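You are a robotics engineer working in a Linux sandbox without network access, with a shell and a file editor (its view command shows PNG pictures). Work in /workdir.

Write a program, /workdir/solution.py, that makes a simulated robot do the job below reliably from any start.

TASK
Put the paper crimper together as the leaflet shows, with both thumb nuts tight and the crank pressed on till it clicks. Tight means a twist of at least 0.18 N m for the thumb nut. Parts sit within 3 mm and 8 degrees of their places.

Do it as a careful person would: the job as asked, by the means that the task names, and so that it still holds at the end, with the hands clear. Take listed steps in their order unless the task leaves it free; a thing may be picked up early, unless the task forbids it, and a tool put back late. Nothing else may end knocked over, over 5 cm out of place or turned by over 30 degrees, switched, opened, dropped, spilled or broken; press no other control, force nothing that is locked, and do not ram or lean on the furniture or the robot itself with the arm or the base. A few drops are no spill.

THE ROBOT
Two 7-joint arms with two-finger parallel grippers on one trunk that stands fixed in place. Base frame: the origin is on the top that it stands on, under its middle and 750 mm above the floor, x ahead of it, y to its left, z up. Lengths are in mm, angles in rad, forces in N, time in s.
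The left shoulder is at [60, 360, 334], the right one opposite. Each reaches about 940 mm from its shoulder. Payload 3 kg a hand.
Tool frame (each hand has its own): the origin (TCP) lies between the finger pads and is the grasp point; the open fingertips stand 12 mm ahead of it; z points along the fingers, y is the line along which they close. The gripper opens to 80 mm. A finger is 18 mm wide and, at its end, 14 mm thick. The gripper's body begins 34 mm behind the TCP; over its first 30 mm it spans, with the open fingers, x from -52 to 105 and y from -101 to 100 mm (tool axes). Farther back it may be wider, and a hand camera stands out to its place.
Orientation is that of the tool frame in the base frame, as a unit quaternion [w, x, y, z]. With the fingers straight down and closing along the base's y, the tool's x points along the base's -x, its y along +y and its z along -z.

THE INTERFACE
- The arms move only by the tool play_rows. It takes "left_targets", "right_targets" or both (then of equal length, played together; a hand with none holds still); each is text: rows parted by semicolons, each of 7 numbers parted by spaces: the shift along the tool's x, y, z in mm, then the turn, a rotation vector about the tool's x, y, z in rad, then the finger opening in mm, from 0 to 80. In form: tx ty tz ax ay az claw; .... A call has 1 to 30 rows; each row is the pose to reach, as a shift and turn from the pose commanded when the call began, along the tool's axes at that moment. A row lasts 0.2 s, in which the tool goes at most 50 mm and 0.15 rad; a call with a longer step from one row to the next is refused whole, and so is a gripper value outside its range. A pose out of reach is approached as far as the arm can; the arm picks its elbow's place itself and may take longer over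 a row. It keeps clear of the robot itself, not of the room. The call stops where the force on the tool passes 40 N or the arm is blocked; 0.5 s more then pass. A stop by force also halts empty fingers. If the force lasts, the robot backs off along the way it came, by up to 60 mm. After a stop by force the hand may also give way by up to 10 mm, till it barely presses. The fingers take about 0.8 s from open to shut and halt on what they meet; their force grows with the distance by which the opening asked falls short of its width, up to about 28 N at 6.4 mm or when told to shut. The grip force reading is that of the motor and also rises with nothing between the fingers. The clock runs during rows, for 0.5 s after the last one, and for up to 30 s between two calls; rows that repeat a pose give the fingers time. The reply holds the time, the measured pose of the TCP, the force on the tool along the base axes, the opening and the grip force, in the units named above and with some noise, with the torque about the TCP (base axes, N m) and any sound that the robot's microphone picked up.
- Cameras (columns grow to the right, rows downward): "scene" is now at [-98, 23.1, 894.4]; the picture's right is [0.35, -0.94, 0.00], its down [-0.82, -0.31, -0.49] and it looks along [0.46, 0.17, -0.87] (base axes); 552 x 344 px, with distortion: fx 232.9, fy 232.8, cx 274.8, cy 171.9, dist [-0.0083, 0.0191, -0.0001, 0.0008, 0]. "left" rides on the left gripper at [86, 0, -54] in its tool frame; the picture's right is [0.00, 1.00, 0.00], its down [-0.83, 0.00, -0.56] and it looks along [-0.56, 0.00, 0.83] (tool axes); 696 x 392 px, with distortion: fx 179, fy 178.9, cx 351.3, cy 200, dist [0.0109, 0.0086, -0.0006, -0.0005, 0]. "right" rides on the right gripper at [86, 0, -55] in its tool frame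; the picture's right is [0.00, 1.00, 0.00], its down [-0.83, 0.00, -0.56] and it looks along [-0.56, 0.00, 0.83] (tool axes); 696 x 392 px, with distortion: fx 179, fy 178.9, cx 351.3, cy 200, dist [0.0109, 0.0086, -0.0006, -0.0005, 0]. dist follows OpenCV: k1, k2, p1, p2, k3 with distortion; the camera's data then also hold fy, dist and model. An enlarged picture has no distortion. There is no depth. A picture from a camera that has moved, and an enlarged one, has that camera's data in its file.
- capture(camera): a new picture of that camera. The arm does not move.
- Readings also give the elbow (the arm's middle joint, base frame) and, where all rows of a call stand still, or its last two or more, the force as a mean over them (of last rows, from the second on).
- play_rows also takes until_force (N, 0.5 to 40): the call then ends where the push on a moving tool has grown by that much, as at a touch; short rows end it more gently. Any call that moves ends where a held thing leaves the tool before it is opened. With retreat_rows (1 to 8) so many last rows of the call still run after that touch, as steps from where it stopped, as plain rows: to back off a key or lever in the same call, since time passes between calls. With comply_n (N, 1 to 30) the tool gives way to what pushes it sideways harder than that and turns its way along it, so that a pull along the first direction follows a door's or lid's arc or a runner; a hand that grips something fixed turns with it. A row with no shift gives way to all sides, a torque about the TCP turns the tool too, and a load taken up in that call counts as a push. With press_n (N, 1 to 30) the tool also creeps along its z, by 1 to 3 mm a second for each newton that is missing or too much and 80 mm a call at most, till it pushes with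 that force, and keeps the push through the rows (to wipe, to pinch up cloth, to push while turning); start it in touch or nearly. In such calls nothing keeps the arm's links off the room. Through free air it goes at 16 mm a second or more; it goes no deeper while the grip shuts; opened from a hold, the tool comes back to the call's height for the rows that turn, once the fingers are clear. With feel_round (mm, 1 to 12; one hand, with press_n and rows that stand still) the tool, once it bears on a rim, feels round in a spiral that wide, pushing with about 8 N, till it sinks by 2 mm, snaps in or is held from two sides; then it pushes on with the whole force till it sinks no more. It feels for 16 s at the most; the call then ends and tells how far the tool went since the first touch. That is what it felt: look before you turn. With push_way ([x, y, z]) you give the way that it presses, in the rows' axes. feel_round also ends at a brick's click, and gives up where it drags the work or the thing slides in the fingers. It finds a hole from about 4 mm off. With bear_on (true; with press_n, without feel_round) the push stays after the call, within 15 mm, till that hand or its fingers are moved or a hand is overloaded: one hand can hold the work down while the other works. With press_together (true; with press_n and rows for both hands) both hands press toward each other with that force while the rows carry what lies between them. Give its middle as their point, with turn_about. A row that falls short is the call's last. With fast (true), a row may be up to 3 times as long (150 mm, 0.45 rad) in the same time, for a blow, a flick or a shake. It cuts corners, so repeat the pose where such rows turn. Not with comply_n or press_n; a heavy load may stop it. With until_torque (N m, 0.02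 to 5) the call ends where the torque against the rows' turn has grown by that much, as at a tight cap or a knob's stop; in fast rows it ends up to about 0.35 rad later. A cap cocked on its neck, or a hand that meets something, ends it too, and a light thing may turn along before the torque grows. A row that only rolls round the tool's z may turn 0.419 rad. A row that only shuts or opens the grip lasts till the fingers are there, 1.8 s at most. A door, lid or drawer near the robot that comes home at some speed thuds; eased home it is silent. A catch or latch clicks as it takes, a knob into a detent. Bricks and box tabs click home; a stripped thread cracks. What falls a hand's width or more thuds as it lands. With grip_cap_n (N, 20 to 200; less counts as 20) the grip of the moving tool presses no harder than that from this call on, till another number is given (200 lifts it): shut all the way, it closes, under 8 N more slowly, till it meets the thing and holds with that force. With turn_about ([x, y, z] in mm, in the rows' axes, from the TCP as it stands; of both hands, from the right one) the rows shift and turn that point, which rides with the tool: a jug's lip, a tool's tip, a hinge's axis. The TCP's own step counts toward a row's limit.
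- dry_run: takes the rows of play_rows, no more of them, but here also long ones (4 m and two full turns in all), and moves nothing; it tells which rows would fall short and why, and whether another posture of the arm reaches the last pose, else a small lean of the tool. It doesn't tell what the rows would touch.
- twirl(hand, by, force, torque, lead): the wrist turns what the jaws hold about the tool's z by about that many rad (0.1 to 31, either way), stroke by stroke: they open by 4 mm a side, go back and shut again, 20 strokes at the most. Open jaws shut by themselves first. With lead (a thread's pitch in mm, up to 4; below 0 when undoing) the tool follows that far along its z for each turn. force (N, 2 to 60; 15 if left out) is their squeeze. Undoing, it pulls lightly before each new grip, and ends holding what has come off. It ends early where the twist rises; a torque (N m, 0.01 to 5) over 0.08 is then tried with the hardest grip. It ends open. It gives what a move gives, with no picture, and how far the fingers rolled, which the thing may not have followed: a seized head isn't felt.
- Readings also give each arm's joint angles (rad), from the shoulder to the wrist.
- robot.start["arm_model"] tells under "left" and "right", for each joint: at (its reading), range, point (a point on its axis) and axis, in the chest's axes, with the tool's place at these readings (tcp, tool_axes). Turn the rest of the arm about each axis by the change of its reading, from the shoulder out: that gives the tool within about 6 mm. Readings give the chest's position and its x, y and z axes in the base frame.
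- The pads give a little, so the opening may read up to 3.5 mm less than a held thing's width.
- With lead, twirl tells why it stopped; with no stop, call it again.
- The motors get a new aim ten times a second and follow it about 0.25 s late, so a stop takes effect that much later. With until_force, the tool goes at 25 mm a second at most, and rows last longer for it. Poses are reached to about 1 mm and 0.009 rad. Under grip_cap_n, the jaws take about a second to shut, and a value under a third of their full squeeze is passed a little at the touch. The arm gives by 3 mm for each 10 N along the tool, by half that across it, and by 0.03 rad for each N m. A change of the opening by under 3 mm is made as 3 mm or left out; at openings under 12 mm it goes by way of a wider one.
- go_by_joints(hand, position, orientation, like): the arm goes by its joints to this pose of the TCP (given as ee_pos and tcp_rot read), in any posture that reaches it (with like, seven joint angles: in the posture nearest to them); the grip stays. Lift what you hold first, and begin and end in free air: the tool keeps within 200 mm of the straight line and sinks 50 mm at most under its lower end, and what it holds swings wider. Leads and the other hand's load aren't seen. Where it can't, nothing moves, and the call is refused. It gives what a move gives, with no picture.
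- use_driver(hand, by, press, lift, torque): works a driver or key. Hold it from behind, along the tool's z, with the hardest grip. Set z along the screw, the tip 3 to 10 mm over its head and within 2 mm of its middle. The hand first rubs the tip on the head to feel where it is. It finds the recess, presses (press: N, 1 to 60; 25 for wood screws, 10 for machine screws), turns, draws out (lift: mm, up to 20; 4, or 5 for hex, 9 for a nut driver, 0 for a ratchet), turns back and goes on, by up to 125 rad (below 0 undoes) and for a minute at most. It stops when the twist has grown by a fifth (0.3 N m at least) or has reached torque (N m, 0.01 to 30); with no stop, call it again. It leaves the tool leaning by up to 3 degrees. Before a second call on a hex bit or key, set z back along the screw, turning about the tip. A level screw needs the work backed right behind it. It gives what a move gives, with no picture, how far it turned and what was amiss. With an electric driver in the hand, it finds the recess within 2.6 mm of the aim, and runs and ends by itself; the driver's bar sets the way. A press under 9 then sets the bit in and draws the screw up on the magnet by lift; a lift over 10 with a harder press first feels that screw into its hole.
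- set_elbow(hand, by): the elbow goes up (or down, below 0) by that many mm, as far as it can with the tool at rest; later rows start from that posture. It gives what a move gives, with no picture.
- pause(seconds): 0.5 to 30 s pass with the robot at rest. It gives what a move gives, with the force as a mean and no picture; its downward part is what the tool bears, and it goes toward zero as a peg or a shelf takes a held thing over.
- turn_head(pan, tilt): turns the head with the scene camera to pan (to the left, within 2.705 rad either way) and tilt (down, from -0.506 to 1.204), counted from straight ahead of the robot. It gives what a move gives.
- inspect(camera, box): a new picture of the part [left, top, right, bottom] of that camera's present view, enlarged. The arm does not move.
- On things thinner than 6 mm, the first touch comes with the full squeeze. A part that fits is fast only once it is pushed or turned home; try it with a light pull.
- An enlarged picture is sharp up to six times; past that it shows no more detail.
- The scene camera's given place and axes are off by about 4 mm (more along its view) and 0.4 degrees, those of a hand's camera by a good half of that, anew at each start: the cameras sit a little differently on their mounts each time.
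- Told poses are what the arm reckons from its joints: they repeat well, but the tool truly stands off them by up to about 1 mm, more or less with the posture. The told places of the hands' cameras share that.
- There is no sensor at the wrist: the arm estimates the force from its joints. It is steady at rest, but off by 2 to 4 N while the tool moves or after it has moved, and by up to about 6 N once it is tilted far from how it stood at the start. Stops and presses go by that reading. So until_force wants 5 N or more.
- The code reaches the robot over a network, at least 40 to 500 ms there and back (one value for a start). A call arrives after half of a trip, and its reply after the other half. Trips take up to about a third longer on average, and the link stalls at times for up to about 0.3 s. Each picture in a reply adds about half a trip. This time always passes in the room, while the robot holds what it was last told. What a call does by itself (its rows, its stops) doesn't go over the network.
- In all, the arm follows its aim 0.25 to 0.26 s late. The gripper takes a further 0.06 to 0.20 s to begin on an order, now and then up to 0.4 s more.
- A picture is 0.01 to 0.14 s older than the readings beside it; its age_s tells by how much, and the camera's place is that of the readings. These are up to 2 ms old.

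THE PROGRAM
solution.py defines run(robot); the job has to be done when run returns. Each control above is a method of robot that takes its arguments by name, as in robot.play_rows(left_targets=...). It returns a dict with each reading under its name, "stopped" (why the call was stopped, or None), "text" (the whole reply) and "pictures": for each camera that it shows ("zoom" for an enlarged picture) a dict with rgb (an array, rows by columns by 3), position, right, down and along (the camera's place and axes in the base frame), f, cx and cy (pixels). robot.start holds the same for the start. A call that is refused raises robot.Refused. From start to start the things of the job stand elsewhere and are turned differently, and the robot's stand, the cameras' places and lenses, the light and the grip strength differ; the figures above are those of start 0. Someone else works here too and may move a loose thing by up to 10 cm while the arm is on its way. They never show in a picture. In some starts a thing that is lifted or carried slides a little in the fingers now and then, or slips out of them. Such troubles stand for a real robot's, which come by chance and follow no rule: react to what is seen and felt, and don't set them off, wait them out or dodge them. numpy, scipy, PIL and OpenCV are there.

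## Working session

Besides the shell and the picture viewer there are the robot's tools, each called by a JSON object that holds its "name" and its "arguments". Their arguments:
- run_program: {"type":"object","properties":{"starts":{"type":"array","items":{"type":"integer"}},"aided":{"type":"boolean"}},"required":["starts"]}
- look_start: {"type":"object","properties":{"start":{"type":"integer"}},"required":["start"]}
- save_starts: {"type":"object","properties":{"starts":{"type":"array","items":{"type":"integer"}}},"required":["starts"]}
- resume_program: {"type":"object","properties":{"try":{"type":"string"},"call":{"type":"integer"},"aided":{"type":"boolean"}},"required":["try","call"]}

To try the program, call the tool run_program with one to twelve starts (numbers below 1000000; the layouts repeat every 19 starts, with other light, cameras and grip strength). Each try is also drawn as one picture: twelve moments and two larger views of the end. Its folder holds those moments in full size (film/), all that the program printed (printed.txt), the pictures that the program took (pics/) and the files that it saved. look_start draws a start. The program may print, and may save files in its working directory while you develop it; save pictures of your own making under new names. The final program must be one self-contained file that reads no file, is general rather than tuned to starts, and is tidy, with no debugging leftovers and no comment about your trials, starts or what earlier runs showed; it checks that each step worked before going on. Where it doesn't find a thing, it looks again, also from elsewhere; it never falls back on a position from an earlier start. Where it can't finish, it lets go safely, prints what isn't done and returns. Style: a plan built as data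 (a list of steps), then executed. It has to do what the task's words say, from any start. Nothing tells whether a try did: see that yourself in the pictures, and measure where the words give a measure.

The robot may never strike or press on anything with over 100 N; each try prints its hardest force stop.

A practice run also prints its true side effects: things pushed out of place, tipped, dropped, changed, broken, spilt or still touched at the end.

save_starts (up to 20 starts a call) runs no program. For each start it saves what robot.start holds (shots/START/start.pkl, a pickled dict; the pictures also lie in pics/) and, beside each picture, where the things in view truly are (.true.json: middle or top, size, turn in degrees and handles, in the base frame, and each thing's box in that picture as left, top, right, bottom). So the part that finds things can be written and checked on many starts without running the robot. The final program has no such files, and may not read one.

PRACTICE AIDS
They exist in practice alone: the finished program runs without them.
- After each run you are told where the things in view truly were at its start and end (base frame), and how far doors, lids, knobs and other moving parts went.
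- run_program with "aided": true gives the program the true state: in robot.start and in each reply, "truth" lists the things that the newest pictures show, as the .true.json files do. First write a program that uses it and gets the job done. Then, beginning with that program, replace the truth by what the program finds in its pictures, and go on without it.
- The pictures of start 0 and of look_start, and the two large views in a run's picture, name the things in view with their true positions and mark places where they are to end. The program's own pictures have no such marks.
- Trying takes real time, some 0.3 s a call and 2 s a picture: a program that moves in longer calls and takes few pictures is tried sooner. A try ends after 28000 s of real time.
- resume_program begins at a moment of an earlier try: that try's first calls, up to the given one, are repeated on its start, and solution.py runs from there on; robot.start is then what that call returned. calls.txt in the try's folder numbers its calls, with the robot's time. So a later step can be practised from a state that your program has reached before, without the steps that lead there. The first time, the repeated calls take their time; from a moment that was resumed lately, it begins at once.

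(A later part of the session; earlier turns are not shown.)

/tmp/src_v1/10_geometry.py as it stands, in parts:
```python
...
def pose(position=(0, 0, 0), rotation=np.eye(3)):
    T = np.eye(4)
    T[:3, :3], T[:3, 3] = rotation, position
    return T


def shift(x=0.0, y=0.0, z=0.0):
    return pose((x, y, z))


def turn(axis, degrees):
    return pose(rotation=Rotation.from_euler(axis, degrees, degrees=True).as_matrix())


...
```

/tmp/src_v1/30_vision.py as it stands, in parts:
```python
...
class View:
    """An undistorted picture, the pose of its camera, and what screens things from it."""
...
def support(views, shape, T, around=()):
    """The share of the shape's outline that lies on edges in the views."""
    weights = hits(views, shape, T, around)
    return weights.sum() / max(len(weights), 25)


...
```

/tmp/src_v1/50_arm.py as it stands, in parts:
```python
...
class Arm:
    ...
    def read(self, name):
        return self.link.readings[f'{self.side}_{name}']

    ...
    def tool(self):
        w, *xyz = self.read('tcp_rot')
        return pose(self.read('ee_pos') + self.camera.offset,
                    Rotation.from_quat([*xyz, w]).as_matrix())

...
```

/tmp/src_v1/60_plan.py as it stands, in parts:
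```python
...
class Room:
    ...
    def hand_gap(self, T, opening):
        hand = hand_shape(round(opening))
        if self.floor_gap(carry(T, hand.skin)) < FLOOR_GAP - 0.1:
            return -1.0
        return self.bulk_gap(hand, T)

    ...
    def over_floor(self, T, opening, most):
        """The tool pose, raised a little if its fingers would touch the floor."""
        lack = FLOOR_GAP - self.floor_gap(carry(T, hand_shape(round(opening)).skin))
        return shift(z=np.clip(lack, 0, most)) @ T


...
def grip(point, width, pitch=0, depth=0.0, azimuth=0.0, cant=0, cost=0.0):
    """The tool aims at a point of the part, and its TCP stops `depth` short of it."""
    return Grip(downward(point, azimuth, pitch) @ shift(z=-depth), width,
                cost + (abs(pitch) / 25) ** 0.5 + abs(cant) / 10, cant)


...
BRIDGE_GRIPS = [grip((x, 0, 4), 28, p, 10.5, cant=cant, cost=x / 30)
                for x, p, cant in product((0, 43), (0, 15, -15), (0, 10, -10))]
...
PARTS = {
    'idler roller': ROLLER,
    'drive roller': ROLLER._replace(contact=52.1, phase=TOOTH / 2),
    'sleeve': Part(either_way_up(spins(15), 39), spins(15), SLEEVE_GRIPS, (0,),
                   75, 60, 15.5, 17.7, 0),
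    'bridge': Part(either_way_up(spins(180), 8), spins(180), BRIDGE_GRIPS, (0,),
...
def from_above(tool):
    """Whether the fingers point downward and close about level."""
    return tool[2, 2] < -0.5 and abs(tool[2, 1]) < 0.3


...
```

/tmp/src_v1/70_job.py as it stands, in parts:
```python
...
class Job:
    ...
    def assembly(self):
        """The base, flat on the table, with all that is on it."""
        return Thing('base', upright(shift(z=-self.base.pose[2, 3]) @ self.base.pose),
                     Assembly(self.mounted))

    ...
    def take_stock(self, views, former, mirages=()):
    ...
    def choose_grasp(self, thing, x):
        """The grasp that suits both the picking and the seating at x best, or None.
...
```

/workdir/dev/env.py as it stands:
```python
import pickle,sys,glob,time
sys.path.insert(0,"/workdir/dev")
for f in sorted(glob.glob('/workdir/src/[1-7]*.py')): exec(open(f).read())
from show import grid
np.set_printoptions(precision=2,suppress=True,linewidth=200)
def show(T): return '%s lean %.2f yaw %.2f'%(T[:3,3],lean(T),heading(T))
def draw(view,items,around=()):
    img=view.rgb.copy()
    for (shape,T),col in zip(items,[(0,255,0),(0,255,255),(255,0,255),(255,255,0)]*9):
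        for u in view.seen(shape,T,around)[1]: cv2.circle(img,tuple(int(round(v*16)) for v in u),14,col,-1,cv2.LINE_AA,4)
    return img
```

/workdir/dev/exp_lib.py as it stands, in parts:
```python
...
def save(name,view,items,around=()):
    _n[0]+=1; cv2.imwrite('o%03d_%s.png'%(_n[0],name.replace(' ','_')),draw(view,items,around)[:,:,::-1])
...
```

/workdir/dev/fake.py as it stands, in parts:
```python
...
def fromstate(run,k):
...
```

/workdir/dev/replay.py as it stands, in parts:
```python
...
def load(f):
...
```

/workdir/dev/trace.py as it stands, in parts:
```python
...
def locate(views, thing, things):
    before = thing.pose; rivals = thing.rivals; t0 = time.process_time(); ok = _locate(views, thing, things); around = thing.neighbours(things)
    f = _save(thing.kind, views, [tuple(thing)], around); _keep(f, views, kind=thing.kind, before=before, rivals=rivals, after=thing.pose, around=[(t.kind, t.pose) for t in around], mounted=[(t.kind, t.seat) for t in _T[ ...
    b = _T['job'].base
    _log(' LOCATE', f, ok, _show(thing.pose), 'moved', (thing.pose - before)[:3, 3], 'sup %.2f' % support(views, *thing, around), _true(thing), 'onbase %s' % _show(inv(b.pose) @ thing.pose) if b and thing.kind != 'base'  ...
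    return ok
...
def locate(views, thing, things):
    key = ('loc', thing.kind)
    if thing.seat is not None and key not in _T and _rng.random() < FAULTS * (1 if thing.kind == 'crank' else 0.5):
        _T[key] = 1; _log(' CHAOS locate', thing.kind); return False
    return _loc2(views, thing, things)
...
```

```bash
cd /workdir; python3 - <<'E'
from PIL import Image
import glob
fs=['runs/044_start103/o051_crank.jpg','runs/044_start103/o063_crank.jpg','runs/044_start100/o054_crank.jpg']
ims=[Image.open(f) for f in fs]
W=Image.new('RGB',(max(i.width for i in ims),sum(i.height for i in ims)))
y=0
for i in ims: W.paste(i,(0,y)); y+=i.height
W.save('/tmp/c.png'); print(W.size)
E
grep -E "MOUNT" runs/044_start103/trace.txt runs/044_start100/trace.txt; cat src/40_survey.py | sed -n 1,135p
```

```text
(1392, 1170)
runs/044_start103/trace.txt: MOUNT o002_mount [-1.56 -0.05 -1.15] [-0.41  0.1   0.08] [312.74  -5.08  -1.62] lean 0.1 yaw -85.3 sup 0.77 pads 0.76
runs/044_start103/trace.txt: MOUNT o003_mount [-0.91 -1.97 -0.02] [-0.06 -0.16  0.08] [312.46  -6.36  -0.56] lean 0.2 yaw -85.9 sup 0.79 pads 0.49
runs/044_start100/trace.txt: MOUNT o002_mount [-1.11  0.06 -5.7 ] [-0.18 -0.01  0.11] [264.93 -10.73  -1.39] lean 0.3 yaw -90.0 sup 0.82 pads 0.72
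runs/044_start100/trace.txt: MOUNT o003_mount [-0.09 -0.52 -0.23] [-0.19 -0.04  0.08] [264.68 -10.94  -0.4 ] lean 0.0 yaw -90.2 sup 0.81 pads 0.68


# ---------------------------------------------------------------- finding things on the table

class Thing:
    """`rivals` are other ways in which it may lie, as changes to its pose.

    A part on the base has its pose there in `seat`, and is `placed` once seen to be right.
    """

    def __init__(self, kind, place, shape=None):
        self.kind, self.shape, self.pose = kind, shape or SHAPES[kind], place
        self.rivals, self.seat, self.placed = [], None, False

    def __iter__(self):
        return iter((self.shape, self.pose))

    @property
    def middle(self):
        return carry(self.pose, self.shape.middle)

    @property
    def skin(self):
        return carry(self.pose, self.shape.skin)

    def centred_on(self, x):
        return norm(self.seat[:2, 3] - (x, 0)) < 2 and lean(self.seat) < 6

    def neighbours(self, things, gap=50):
        return [other for other in things if other is not self and other.kind != 'leaflet'
                and norm(other.middle - self.middle) < other.shape.radius + self.shape.radius + gap]


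def attitudes(tilt, azimuths=(0,), spins=(0,)):
    return [turn('z', a) @ turn('y', tilt) @ turn('z', s) for a in azimuths for s in spins]


def roller_looks(tint, coloured_from, tilt_on_shaft):
    standing = attitudes(0, np.arange(3) * TOOTH / 3) + attitudes(12, range(0, 360, 60), (0, 13))
    fallen = (attitudes(90, range(0, 360, 20), [TOOTH / 2])
              + attitudes(tilt_on_shaft, range(0, 360, 30), [TOOTH / 2]))
    return [(tint, hulls([(0, 0, 22, coloured_from, 36)]), standing),
            (tint, hulls([(0, 0, 21, 0, 36)]), fallen)]


BOARD_LOOKS = [('wood', hulls(boxes=[(-90, 90, -100, 100, 0, 6)]), attitudes(0, range(0, 360, 4)))]

# Colours as log(red / green) and log(blue / green), counted from the table top's.
TINTS = {'table': (0, 0), 'wood': (0.22, -0.18), 'teal': (-0.37, 0.2), 'white': (-0.05, 0.13),
         'pink': (0.42, 0.22), 'brass': (0.19, -0.7)}

# For each kind, in the order of the search: its colour, the coloured pieces, the ways it may rest.
LOOKS = {
    'base': [('teal', SHAPES['base'].hulls[-1:], attitudes(0, range(0, 180, 6)))],
    'leaflet': [('print', hulls(boxes=[(-210, 210, 0, 50, 0, 0)]),
                 [turn('z', a) @ turn('x', 63) for a in range(-120, -59, 3)])],
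    'fittings board': BOARD_LOOKS,
    'roller board': BOARD_LOOKS,
    'bridge': [('teal', SHAPES['bridge'].hulls, attitudes(0, range(0, 180, 6)))],
    'drive roller': roller_looks('pink', 0, 127),
    'idler roller': roller_looks('white', 33, 149),
    'crank': [('pink', SHAPES['crank'].hulls[::4],
               attitudes(90, range(0, 360, 10), (-90, 90)) + attitudes(0, range(0, 360, 20)))],
    'thumb nut': [('brass', SHAPES['thumb nut'].hulls,
                   attitudes(0) + attitudes(35, range(0, 360, 45)) + attitudes(180)
                   + attitudes(90, range(0, 360, 45)))],
    'sleeve': [('white', hulls([(0, 0, 9, 38, 39)]), attitudes(0)),
               ('white', hulls([(0, 0, 7.5, 0, 39)]), attitudes(90, range(0, 180, 12)))],
}
INVENTORY = [*LOOKS, 'thumb nut', 'sleeve']

# Flat things that others may lie on: half their length and width, and their height.
SLABS = {'base': (82.5, 42.5, PLATE_TOP),
         'roller board': (90, 100, 6), 'fittings board': (90, 100, 6)}
BODY_MIDDLES = {'thumb nut': 9.55 * UP, 'idler roller': 18 * UP, 'drive roller': 18 * UP}
CRADLE_TOP = 18                     # the bridge lies on blocks of its board
LIKELY, SURE = 0.45, 0.56           # shares of an outline that have to lie on edges
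CHANCE = 0.33                       # the share that does so in a wrong pose
WORK_AREA = (60, 540, -440, 500)    # x from, to; y from, to
MAST_SHADOW = 110                   # nearer to the trunk, the robot hides the table
BEHIND_LEAFLET = list(product((-900, 900), (35, 400), [0]))


def floor_height(things, points, grow=0.0):
    """The height of the table top, or of a slab on it, under the points."""
    height = np.zeros(np.shape(points)[:-1])
    for thing in things:
        if thing.kind in SLABS:
            *halves, top = SLABS[thing.kind]
            over = np.abs(carry(inv(thing.pose), points)[..., :2]) < np.add(halves, grow)
            height = np.maximum(height, top * over.all(-1))
    return height


class Survey:
    """Pictures from one place, laid flat on the table at 1 mm a pixel and sorted by colour."""

    def __init__(self, views):
        self.views, self.eye = views, views[0].pose[:3, 3]
        x0, x1, y0, y1 = WORK_AREA
        self.corner = np.array([x0, y0])
        ground = np.dstack(np.meshgrid(np.arange(x0, x1), np.arange(y0, y1), [0.0]))
        rgb, central = np.zeros(ground.shape, np.float32), np.full(ground.shape[:2], 0.495)
        for view in views:
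            pixels = view.project(ground)
            outward = np.abs(pixels / view.size - 0.5).max(-1)
            better = outward < central
            rgb[better], central[better] = sample(view.rgb, pixels)[better], outward[better]
        shown = (central < 0.495) & (norm(ground, axis=2) > MAST_SHADOW)
        level = np.log(cv2.GaussianBlur(rgb, (0, 0), 0.8) + 8)
        tint = level[..., ::2] - level[..., 1:2]
        tint -= np.median(tint[shown][::7], 0)
        nearest = np.argmin([((tint - np.float32(t)) ** 2).sum(-1) for t in TINTS.values()], 0)
        self.fields = {name: np.float32(shown * (2 * (nearest == k) - 1))
                       for k, name in enumerate(TINTS)}
        self.fields['print'] = np.max([self.fields[name] for name in ('white', 'teal', 'pink')], 0)

    def flatten(self, points):
        drop = self.eye[2] / np.maximum(self.eye[2] - points[..., 2:], 1)
        return (self.eye + (points - self.eye) * drop)[..., :2] - self.corner

    def share(self, tint, points):
        return sample(self.fields[tint], self.flatten(points)[None]).mean()

    def cover(self, thing):
        """Takes a known thing out of the search; what may lie on it stays in."""
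        own = {LOOKS[thing.kind][0][0]}
        others = {*self.fields} - (set() if thing.seat is None else {'brass'})
        pieces = [carry(thing.pose, piece) for piece in thing.shape.hulls]
        if thing.kind == 'leaflet':
            pieces.append(carry(upright(thing.pose), BEHIND_LEAFLET))
        for piece in pieces:
            outline = cv2.convexHull(np.int32(self.flatten(piece).round()))
            for tint in own if thing.kind in SLABS else own | others:
                cv2.fillConvexPoly(self.fields[tint], outline, 0)
```

View /tmp/c.png

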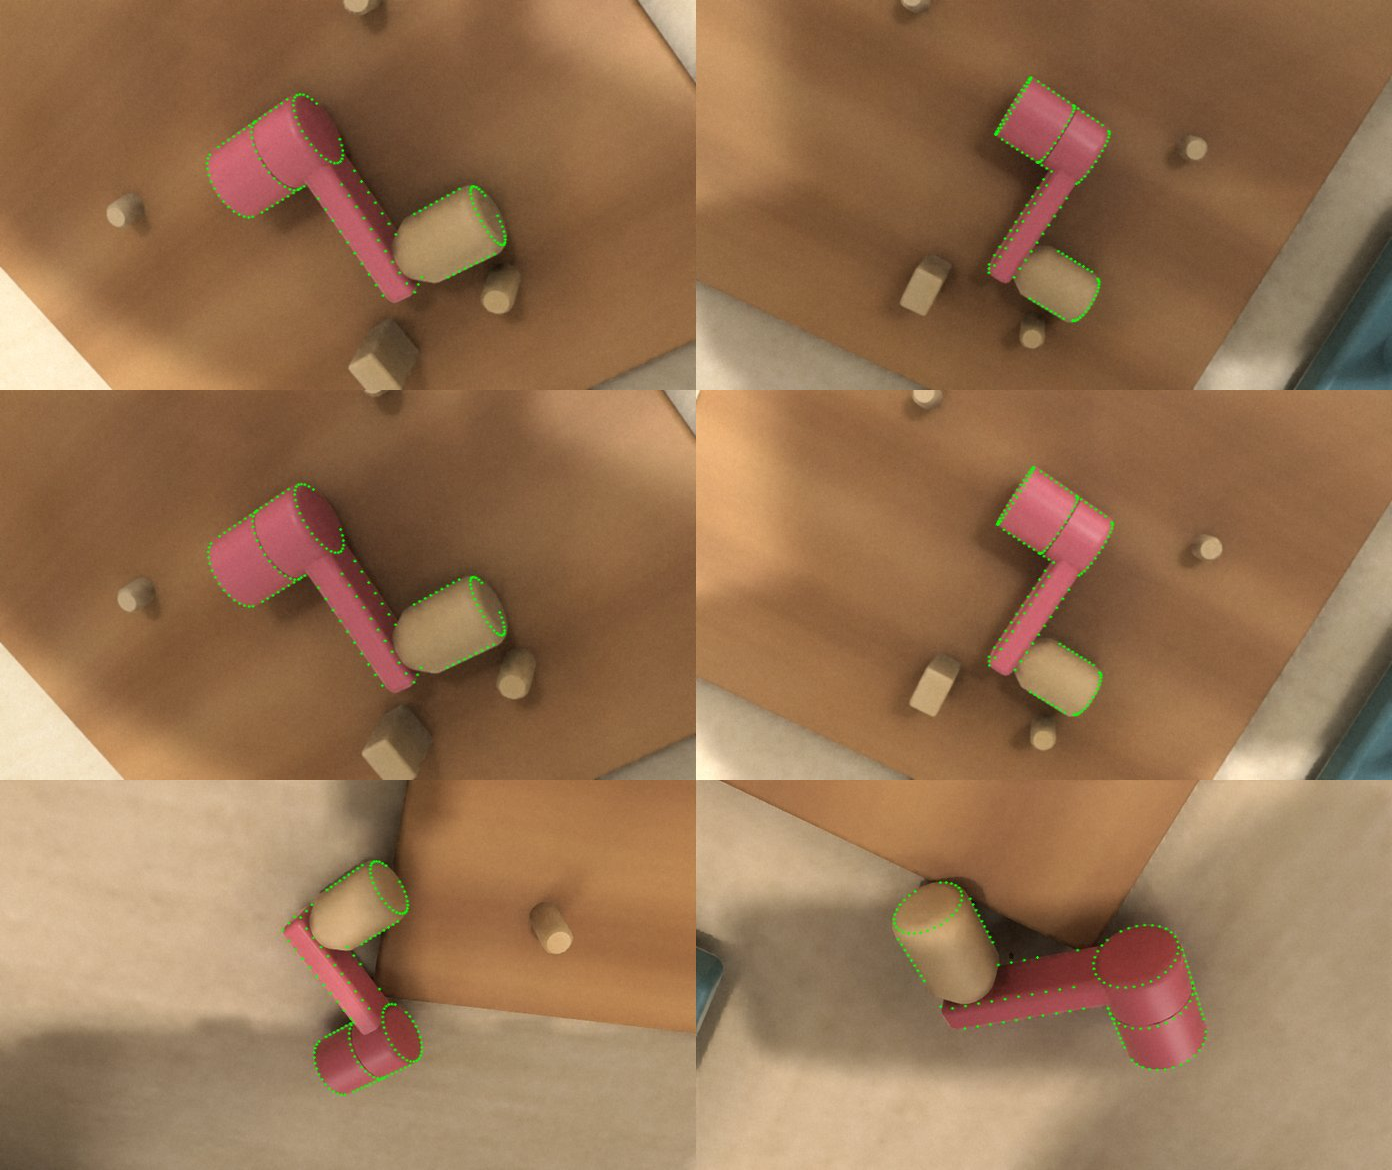

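```bash
cd /workdir; cat dev/fake.py | head -60; sed -n 135,291p src/40_survey.py
```

```text
exec(open('dev/env.py').read())
FOUND=pickle.load(open('dev/found.pkl','rb')); D=pickle.load(open('dev/survey.pkl','rb'))
TN={'base':'crimper base','leaflet':'crimper leaflet','bridge':'bridge plate','sleeve':'spacer sleeve'}
class Fake:
    class Refused(Exception): pass
    def __init__(s,n): s.start=pickle.load(open(f'shots/{n}/start.pkl','rb'))
def setq(job,side,q): job.link.readings[side+'_joint angles']=list(q)
def make(n):
    job=Job(Fake(n))
    for k,T,r in FOUND[n]:
        th=Thing(k,T)
        if k=='base': job.base=th; continue
        if k in PARTS:
            t=min([t for t in D[n]['truth'] if t['name']==TN.get(k,k)],key=lambda t:norm(th.middle[:2]-t['centre'][:2]))
            if t['tilt']<2 or k=='bridge':
                th.pose=pose([*t['centre'][:2],t['foot_top_z'][0]])@turn('z',heading(T))
            else:
                z=T[:3,2].copy(); az=np.degrees(np.arctan2(z[1],z[0])); R=turn('z',az)@turn('y',t['tilt'])
                if k not in('sleeve','thumb nut'): R=R@turn('z',heading(inv(R)@T))
                th.pose=pose(t['centre']-carry(R,th.shape.middle))@R
                p=th.skin; th.pose=shift(z=-(p[:,2]-floor_height([Thing(a,b) for a,b,_ in FOUND[n]],p)).min())@th.pose
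        job.loose.append(th)
    setq(job,'left',PARKED); setq(job,'right',folded(-.6))
    return job
def fromstate(run,k):
    st=pickle.load(open('runs/%s/state_%02d.pkl'%(run,k),'rb'))
    F=Fake.__new__(Fake); F.start=st['start']; job=Job(F)
    def th(d):
        t=Thing(d[0],d[1]); t.rivals,t.seat=d[2:4]; return t
    job.base=th(st['base']); job.loose=[th(d) for d in st['loose']]; job.mounted=[th(d) for d in st['mounted']]
    setq(job,'left',PARKED); setq(job,'right',folded(-.6))
    return job
                cv2.fillConvexPoly(self.fields[tint], outline, 0)
                cv2.polylines(self.fields[tint], [outline], True, 0, 3)

    def seeds(self, tint, size):
        """Places on the table behind the densest patches of a colour."""
        shrunk = cv2.resize(np.maximum(self.fields[tint], 0), None, fx=0.25, fy=0.25,
                            interpolation=cv2.INTER_AREA)
        near, wide = (cv2.GaussianBlur(shrunk, (0, 0), size / k) for k in (14, 6))
        density = near - wide
        peaks = np.argwhere((density > 0.08) & (density == cv2.dilate(density, np.ones((5, 5)))))
        peaks = sorted(peaks, key=lambda peak: -density[tuple(peak)])
        return [np.r_[4 * peak[::-1] + 1.5 + self.corner, 0] for peak in peaks[:10]]

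    def match(self, tint, pieces, T, size):
        """Slides a silhouette over its colour; gives the best match (1 at most) and that pose."""
        outlines = [self.flatten(carry(T, piece)) for piece in pieces]
        grain, roam = max(1, round(size / 55)), 12 + np.ptp(pieces[0], axis=0).max() / 2
        low = np.vstack(outlines).min(0) - 5 * grain
        extent = np.int32((np.vstack(outlines).max(0) - low) / grain + 6)
        inside = np.zeros(extent[::-1], np.uint8)
        for outline in outlines:
            corners = np.int32((outline - low) / grain * 16)
            cv2.fillConvexPoly(inside, cv2.convexHull(corners), 1, shift=4)
        rim = cv2.dilate(inside, np.ones((7, 7))) - inside
        steps = int(roam / grain)
        window = cv2.warpAffine(self.fields[tint], np.c_[np.eye(2) * grain, low - steps * grain],
                                tuple(extent + 2 * steps), flags=cv2.WARP_INVERSE_MAP)
        stencil = np.float32(inside / inside.sum() - rim / rim.sum()) / 2
        _, score, _, at = cv2.minMaxLoc(cv2.matchTemplate(window, stencil, cv2.TM_CCORR))
        nearer = 1 - carry(T, pieces[0]).mean(0)[2] / self.eye[2]
        return score, shift(*(np.array(at) - steps) * grain * nearer) @ T

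    def rest_height(self, kind, things, point):
        """How high a thing rests that is seen in line with a point just over the table."""
        for thing in things:
            if thing.kind == 'bridge' and thing.seat is not None:
                eye, behind = carry(inv(thing.pose), [self.eye, point])
                if thing.shape.hides(eye, behind[None], 0)[0]:
                    return thing.skin[:, 2].max()
        floor = floor_height(things, point, grow=2)
        return CRADLE_TOP if kind == 'bridge' and floor else floor

    def guesses(self, kind, things):
        """Lists of matches and poses, one list for each patch of the thing's colour."""
        shape = SHAPES[kind]
        for tint, pieces, rests in LOOKS[kind]:
            points = np.vstack(pieces)
            size = np.sqrt(np.prod(np.sort(np.ptp(points, axis=0))[1:]))
            for seed in self.seeds(tint, size):
                ray, matches = (self.eye - seed) / self.eye[2], []
                for R in rests:
                    middle = carry(R, points.mean(0))
                    height = middle[2] - carry(R, shape.skin)[:, 2].min()
                    height += self.rest_height(kind, things, seed + (height + 6) * ray)
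                    T = pose(seed + height * ray - middle) @ R
                    matches.append(self.match(tint, pieces, T, size))
                yield sorted(matches, key=lambda match: -match[0])

    def find(self, kind, things, like=None):
        """The likeliest thing of a kind that is not among the known ones, or None.

        One that is `like` a thing seen before has that one's shape and points roughly its way.
        """
        best, found = 0, None
        for matches in sorted(self.guesses(kind, things), key=lambda m: -m[0][0])[:3]:
            for score, T in matches[:10]:
                if score < max(0.3, matches[0][0] - 0.12):
                    break
                if like and T[:, 0] @ like.pose[:, 0] < 0:
                    T = T @ turn('z', 180)
                thing = Thing(kind, T, like.shape if like else None)
                around = thing.neighbours(things)
                if kind in SLABS or kind == 'leaflet':
                    views, slack, reach = self.views, [4, 4, 0.1, 0.1, 0.1, 4], 6
                else:
                    views = [min(self.views, key=lambda view: np.abs(
                        view.project(thing.middle) / view.size - 0.5).max())]
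                    slack, reach = [4, 4, 0.5, 5, 5, 6], 4
                thing.pose = fit(views, thing.shape, T, slack, around, reach)
                edges = support(views, *thing, around)
                if score + edges > (0.9 if like else 1) and score + 2 * edges > best:
                    thing.rivals = [inv(thing.pose) @ rival for _, rival in matches[:18]]
                    best, found = score + 2 * edges, thing
        return found

    def pinker_end(self, base):
        """+1 where the base's x axis points to the pink pin, else -1."""
        shares = [self.share('pink', carry(base, ring(x, 0, PLATE_TOP, 12)[:, :3]))
                  for x in (-PIN_X, PIN_X)]
        return 1 if shares[1] > shares[0] else -1


def upright(T):
    return pose(T[:3, 3]) @ turn('z', heading(T))


def jolts(T, pivot, degrees, dice, count=30):
    """The pose, shifted by some mm and turned about a point of the thing at random."""
    spread = np.repeat([3.5, np.radians(degrees)], 3)
    return [T @ pose(pivot) @ twist(dice.normal(0, spread)) @ pose(-pivot) for _ in range(count)]


def swivels(T, pivot):
    """The pose, turned every way about the upright through a point of the thing."""
    point = carry(T, pivot)
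    return [pose(point) @ turn('z', angle) @ pose(-point) @ T for angle in range(0, 360, 10)]


def true_way_up(views, shape, T, pivot, around):
    """The body of a nut or roller fits either way up; its boss or shaft tells which it is."""
    over = T @ pose(2 * pivot) @ turn('x', 180)
    over = fit(views, shape, over, [2, 2, 2, 6, 6, 10], around, 2)
    as_is, turned = ((hits(views, shape, P, around) - CHANCE).sum() for P in (T, over))
    return over if turned > as_is + 5 else T


def locate(views, thing, things):
    """Measures a thing's pose in close views from two sides; tells whether it is there.

    A part that fits none of the expected poses well is sought in any attitude.
    """
    shape, around, flat = thing.shape, thing.neighbours(things), thing.kind in SLABS
    slack = [6, 6, 0.1, 0.03, 0.03, 10] if flat else [6, 6, 2, 6, 6, 10]
    pivot = BODY_MIDDLES.get(thing.kind, shape.middle)

    def merit(T):
        points = carry(T, shape.skin)
        sunk = (floor_height(around, points, grow=-2) - points[:, 2]).max()
        return support(views, shape, T, around) - 0.1 * max(sunk - 3.5, 0)

    def best(starts, slack):
        return max((fit(views, shape, T, slack, around, 5) for T in starts), key=merit)

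    starts = [thing.pose] + [thing.pose @ rival for rival in thing.rivals if not flat]
    T = best(starts, slack)
    if merit(T) < SURE:
        T = best([T] + [near for start in starts[:4] for near in scatter(start, 9)], slack)
    if merit(T) < SURE and lean(thing.pose) > 20:
        T = best([T] + swivels(thing.pose, pivot), slack)
        T = best([near @ turn('z', roll) for near in [T, *scatter(T, 3)] for roll in (0, -9, 9)],
                 slack)
    dice, lead, enough = np.random.default_rng(0), T, SURE if thing.seat is None else LIKELY
    for degrees in (8, 30, 60, 8, 90, 30, 8):
        if merit(T) < enough and not flat:
            starts = jolts(lead, pivot, degrees, dice) + jolts(thing.pose, pivot, degrees, dice)
            lead = best([lead] + starts, [6, 6, 6, 20, 20, 20])
            T = lead if merit(lead) >= SURE else T
    if thing.kind in BODY_MIDDLES:
        T = true_way_up(views, shape, T, pivot, around)
    if merit(T) < LIKELY:
        return False
    if lean(T) < 2:
        T = fit(views, shape, upright(T), [2, 2, slack[2], 0.01, 0.01, 5], around, 1)
    elif thing.kind in ('sleeve', 'thumb nut'):
        T = T @ turn('z', np.degrees(np.arctan2(T[2, 1], T[2, 0])))
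    thing.pose, thing.rivals = T, []
    return True
```

```bash
cd /workdir; cat dev/t56.py | head -60; cat dev/t50.py | head -40; nproc; cat runs/042_start103/pics/252_zoom.json
```

```text
exec(open('dev/fake.py').read())
for n in range(19):
    job=make(n); th=next(t for t in job.loose if t.kind=='bridge'); room=job.room(job.arms['right'],but=th)
    print(n,'%.1f %.1f'%(room.bulk_gap(th.shape,th.pose),room.floor_gap(th.skin)),room.crowding(th.middle[None]),end=' | ')
print()
for run in sorted(glob.glob('runs/041*')):
    try: job=fromstate(run[5:],7)
    except: continue
    th=next(t for t in job.loose if t.kind=='bridge'); room=job.room(job.arms['right'],but=th)
    print(run[5:],'%.1f %.1f'%(room.bulk_gap(th.shape,th.pose),room.floor_gap(th.skin)),end=' | ')
# routes between recorded postures and the folded ones: old rule against new
exec(open('dev/fake.py').read())
import re,os

for run in sorted(sum([glob.glob('runs/%s*'%p) for p in sys.argv[1:]],[])):
    name=run[5:]
    if not os.path.exists(run+'/state_03.pkl'): continue
    job=fromstate(name,3); seq=[]
    for l in open(run+'/trace.txt'):
        m=re.match(r'STEP (\d+)',l)
        if m and int(m.group(1))>=3 and os.path.exists(run+'/state_%02d.pkl'%int(m.group(1))): job=fromstate(name,int(m.group(1)))
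        m=re.match(r'   (\d+) t\d+ (go_b) (.*) -> ([lr]) (\[.*?\]).* w ([\d.]+)',l)
        if not m: continue
        q=np.array(eval(re.search(r'like=(\[.*?\])',l).group(1)))
        if np.abs(q-PARKED).max()>.1 and abs(q[1]+.6)>.01: seq.append((job,m.group(4),q,float(m.group(6)),m.group(1)))
    bad=0; t0=time.time(); n=0
    for job,s,q,w,call in seq:
        arm=job.arms['left' if s=='l' else 'right']; room=job.room(arm)
        for a,b in ((q,folded(-.9)),(q,folded(0)),(folded(-.6),q)):
            n+=1
            if room.route(a,b,w) is None:
                r2=job.room(arm); r2.leaflets=[]
                old=r2.route(a,b,w); bad+=1
                print('  none',name,call,s,a,b,arm.chain.forward(q[None])[0][0,:3,3].round(),'old',None if old is None else len(old), 'nostray', room.route(a,b,w) is not None)
    print(name,n,'none',bad,'%.0fs'%(time.time()-t0),flush=True)
2
{"position": [382.1, 111.5, 175.8], "right": [-0.9846, -0.1752, -0.0035], "down": [-0.1472, 0.8159, 0.5591], "along": [-0.0951, 0.551, -0.8291], "f": 365.3, "cx": 334.5, "cy": 261.0, "age_s": 0.019}
```

```bash
cd /workdir; cat > dev/t57.py <<'E'
exec(open('dev/fake.py').read())
import json
job=fromstate('044_start103',7)
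for t in job.things: print(t.kind,show(t.pose))
def view(n):
    j=json.load(open(f'runs/042_start103/pics/{n}_zoom.json')); j['rgb']=cv2.imread(f'runs/042_start103/pics/{n}_zoom.png')[...,::-1].copy()
    return View(j)
br=next(t for t in job.loose if t.kind=='bridge'); home=br.pose.copy()
for ns in ((220,222),(252,254),(289,291),(327,329)):
    vs=[view(n) for n in ns]; br.pose=shift(8 if ns[0]>230 else 0,0,0)@home; br.rivals=[]
    print(locate(vs,br,job.things),show(br.pose),br.pose[:3,2],support(vs,*br))
    g=job.choose_grasp(br,0.0); print(g and (g.arm.side,g.cost,g.grip.cant,g.direct))
    for side,arm in job.arms.items():
        room=job.room(arm,but=br)
        if side=='left': continue
        for i,h in enumerate(BRIDGE_GRIPS):
            gs=[room.hand_gap(room.over_floor(br.pose@T@h.tool@turn('x',h.cant),35,3.5),35) for T in PARTS['bridge'].turns if from_above(br.pose@T@h.tool)]
            print(i,h.cant,np.round(gs,1),end=' | ')
        print()
pickle.dump(br.pose,open('dev/bridge103.pkl','wb'))
E
python3 dev/t57.py
```

```text
base [312.95  -4.65  -0.15] lean 0.00 yaw -85.21
leaflet [437.85  17.78   1.88] lean 62.98 yaw -90.90
fittings board [ 305.71 -204.47   -0.01] lean 0.08 yaw -86.91
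roller board [312.92 193.54   0.03] lean 0.13 yaw -89.97
bridge [359.72 193.91  17.51] lean 0.00 yaw 89.39
crank [ 320.02 -172.72   14.57] lean 90.98 yaw -34.33
thumb nut [ 348.19 -124.96    9.89] lean 28.26 yaw 138.64
thumb nut [ 277.27 -297.6     4.41] lean 36.39 yaw -89.63
idler roller [311.17  16.57  16.52] lean 0.00 yaw 42.46
drive roller [314.73 -25.88  16.54] lean 0.00 yaw 5.71
sleeve [307.52  60.12  15.75] lean 0.00 yaw -70.07
sleeve [318.7  -69.13  15.46] lean 0.00 yaw -70.21
True [357.59 194.17  20.95] lean 0.00 yaw 89.55 [0. 0. 1.] 0.5482378201836574
('right', np.float64(1.4279997365010353), 0, np.True_)
0 0 [12. 12.] | 1 10 [20.   0.6] | 2 -10 [ 0.6 20. ] | 3 0 [8.7 8.7] | 4 10 [20.  -2.3] | 5 -10 [-1.9 20. ] | 6 0 [8.7 8.7] | 7 10 [ 7.5 -1.9] | 8 -10 [-2.3 20. ] | 9 0 [-0.2 -0.1] | 10 10 [-4.2 -4.2] | 11 -10 [-4.2 -3.9] | 12 0 [-0.5 -0.6] | 13 10 [-4.4 -4.7] | 14 -10 [-4.5 -4.5] | 15 0 [-1.4 -1.7] | 16 10 [-4.4 -4.9] | 17 -10 [-4.6 -4.6] | 
True [367.26 194.64  20.85] lean 0.00 yaw 93.56 [0. 0. 1.] 0.5080681323654332
('right', np.float64(2.455783987862319), 10, np.True_)
0 0 [3.7 3.7] | 1 10 [16.9 -7.7] | 2 -10 [-7.7 16.9] | 3 0 [2.6 1.7] | 4 10 [17.1 -9.5] | 5 -10 [-7.2 11.6] | 6 0 [1.7 2.6] | 7 10 [11.6 -7.2] | 8 -10 [-9.5 17.1] | 9 0 [-0.3 -0.1] | 10 10 [ -4.4 -10. ] | 11 -10 [-5.6 -2.7] | 12 0 [-0.8 -1. ] | 13 10 [ -4.8 -12.2] | 14 -10 [-0.5 -2.7] | 15 0 [-2.  -1.4] | 16 10 [-5.1 -9.7] | 17 -10 [-7.3 -2.9] | 
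True [367.27 194.94  20.87] lean 0.00 yaw 93.58 [-0.  0.  1.] 0.5354228548407052
('right', np.float64(2.4557717636858323), 10, np.True_)
0 0 [3.8 3.8] | 1 10 [17.  -7.7] | 2 -10 [-7.7 17. ] | 3 0 [2.6 1.6] | 4 10 [17.2 -9.6] | 5 -10 [-7.4 11.6] | 6 0 [1.6 2.6] | 7 10 [11.6 -7.4] | 8 -10 [-9.6 17.2] | 9 0 [-0.3 -0.1] | 10 10 [-4.4 -9.9] | 11 -10 [-5.6 -2.7] | 12 0 [-0.7 -1.1] | 13 10 [ -4.7 -12.3] | 14 -10 [-0.2 -2.6] | 15 0 [-1.9 -1.6] | 16 10 [-5.1 -9.7] | 17 -10 [-7.4 -2.9] | 
True [367.23 194.75  21.04] lean 0.00 yaw 93.55 [0. 0. 1.] 0.5194406303992944
('right', np.float64(2.4557833396500914), 10, np.True_)
0 0 [3.8 3.8] | 1 10 [17.  -7.6] | 2 -10 [-7.6 17. ] | 3 0 [2.7 1.8] | 4 10 [17.3 -9.5] | 5 -10 [-7.3 11.7] | 6 0 [1.8 2.7] | 7 10 [11.7 -7.3] | 8 -10 [-9.5 17.3] | 9 0 [-0.1  0. ] | 10 10 [-4.4 -9.8] | 11 -10 [-5.5 -2.7] | 12 0 [-0.6 -1. ] | 13 10 [ -4.6 -12.2] | 14 -10 [-0.4 -2.7] | 15 0 [-1.8 -1.4] | 16 10 [-4.9 -9.6] | 17 -10 [-7.3 -2.9] | 
```

```bash
cd /workdir; cat > dev/t58.py <<'E'
exec(open('dev/fake.py').read())
import json,os
job=fromstate('044_start103',7)
for t in job.mounted: t.placed=True
R='runs/042_start103/pics/'
def view(n):
    j=json.load(open(R+f'{n}_zoom.json')); j['rgb']=cv2.imread(R+f'{n}_zoom.png')[...,::-1].copy()
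    return View(j)
ns=sorted(int(os.path.basename(f).split('_')[0]) for f in glob.glob(R+'*_zoom.json'))
sc=[n for n in ns if json.load(open(R+f'{n}_zoom.json'))['position'][2]>600]
groups=[sc[i:i+6] for i in range(0,len(sc),6)]; print(groups)
close=pickle.load(open('dev/bridge103.pkl','rb'))
for g,cl in zip(groups,[(220,222),(252,254),(270,272),(289,291),(308,310),(327,329)]):
    former=job.assembly() if g is not groups[0] else None; keep=job.base,job.mounted
    job.base=None; job.loose=[]
    if former is None: job.mounted=[]
    job.take_stock([view(n) for n in g],former)
    if former is None: job.base,job.mounted=keep; job.loose=[t for t in job.loose if t.kind not in('idler roller','drive roller','sleeve')]
    for t in job.loose:
        if t.kind in('leaflet','bridge','roller board'): print(t.kind,show(t.pose))
    br=next(t for t in job.loose if t.kind=='bridge')
    gr=job.choose_grasp(br,0.0); print('before',gr and (gr.arm.side,gr.cost,gr.grip.cant,gr.direct))
    vs=[view(n) for n in cl]; print(locate(vs,br,job.things),show(br.pose),support(vs,*br))
    gr=job.choose_grasp(br,0.0); print('after',gr and (gr.arm.side,gr.cost,gr.grip.cant,gr.direct)); print()
E
python3 dev/t58.py
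```

```text
Traceback (most recent call last):
  File "/workdir/dev/t58.py", line 10, in <module>
    sc=[n for n in ns if json.load(open(R+f'{n}_zoom.json'))['position'][2]>600]
                                   ~~~~^^^^^^^^^^^^^^^^^^^^
FileNotFoundError: [Errno 2] No such file or directory: 'runs/042_start103/pics/10_zoom.json'
```

```bash
cd /workdir; sed -i "s/{n}_zoom/{n:03d}_zoom/g" dev/t58.py; python3 dev/t58.py
```

```text
[[10, 11, 12, 13, 14, 15], [240, 241, 242, 243, 244, 245], [260, 261, 262, 263, 264, 265], [279, 280, 281, 282, 283, 284], [298, 299, 300, 301, 302, 303], [317, 318, 319, 320, 321, 322]]
leaflet [445.81  22.01   1.88] lean 62.98 yaw -90.91
roller board [320.89 197.76   0.03] lean 0.12 yaw -89.95
bridge [366.37 198.64  17.79] lean 1.29 yaw 89.89
before ('right', np.float64(1.4310021052880164), 0, np.True_)
True [357.58 194.17  20.94] lean 0.00 yaw 89.55 0.5480853719192776
after ('right', np.float64(1.4280002886519696), 0, np.True_)

leaflet [432.5   21.07  17.27] lean 63.02 yaw -90.93
roller board [320.91 197.75   0.04] lean 0.14 yaw -89.91
bridge [375.83 199.23  17.81] lean 0.61 yaw 93.94
before None
True [367.26 194.64  20.84] lean 0.00 yaw 93.56 0.5072985140176359
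after ('right', np.float64(3.1359265318440985), 10, np.True_)

leaflet [432.39  17.26  17.33] lean 62.99 yaw -90.90
roller board [320.91 197.75   0.04] lean 0.14 yaw -89.94
bridge [375.83 199.22  17.82] lean 0.64 yaw 93.98
before None
True [367.2  194.68  21.4 ] lean 0.00 yaw 93.56 0.5159478310088422
after ('right', np.float64(3.057032424687896), 10, np.True_)

leaflet [432.4   17.28  17.32] lean 62.99 yaw -90.90
roller board [320.93 197.74   0.04] lean 0.14 yaw -89.93
bridge [375.84 199.23  17.81] lean 0.64 yaw 93.94
before None
True [367.26 194.93  20.87] lean 0.00 yaw 93.58 0.5346493578612098
after ('right', np.float64(3.0516533013914007), 10, np.True_)

leaflet [432.39  17.27  17.32] lean 62.99 yaw -90.90
roller board [320.9  197.76   0.04] lean 0.14 yaw -89.92
bridge [375.84 199.22  17.81] lean 0.66 yaw 93.98
before None
True [367.2  194.53  20.83] lean 0.00 yaw 93.54 0.5060953322551892
after ('right', np.float64(3.0740615049189355), 10, np.True_)

leaflet [432.4   17.28  17.32] lean 62.99 yaw -90.90
roller board [320.91 197.75   0.04] lean 0.14 yaw -89.92
bridge [375.84 199.22  17.81] lean 0.63 yaw 93.95
before None
True [367.23 194.75  21.04] lean 0.00 yaw 93.56 0.5193923412588507
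after ('right', np.float64(3.0591705079387976), 10, np.True_)
```

```bash
cd /workdir; cat > dev/sheet.py <<'E'
from PIL import Image, ImageDraw
import glob,os,json,sys
run,a,b=sys.argv[1],int(sys.argv[2]),int(sys.argv[3])
fs=sorted(glob.glob(f'runs/{run}/pics/*_zoom.png'), key=lambda f:int(os.path.basename(f).split('_')[0]))
sel=[]
for f in fs:
    n=int(os.path.basename(f).split('_')[0])
    if a<=n<=b:
        j=json.load(open(f[:-4]+'.json'))
        if j['position'][2]<600: sel.append((n,f,j['position']))
w,h,c=320,180,6
W=Image.new('RGB',(w*c,h*((len(sel)+c-1)//c)))
for i,(n,f,p) in enumerate(sel):
    im=Image.open(f).convert('RGB'); im.thumbnail((w,h))
    ImageDraw.Draw(im).text((4,4),f'{n} {[int(v) for v in p]}',fill=(255,0,0))
    W.paste(im,(w*(i%c),h*(i//c)))
W.save('/tmp/sheet.png')
E
python3 dev/sheet.py 043_start120 455 800
```

```text
(no output)
```

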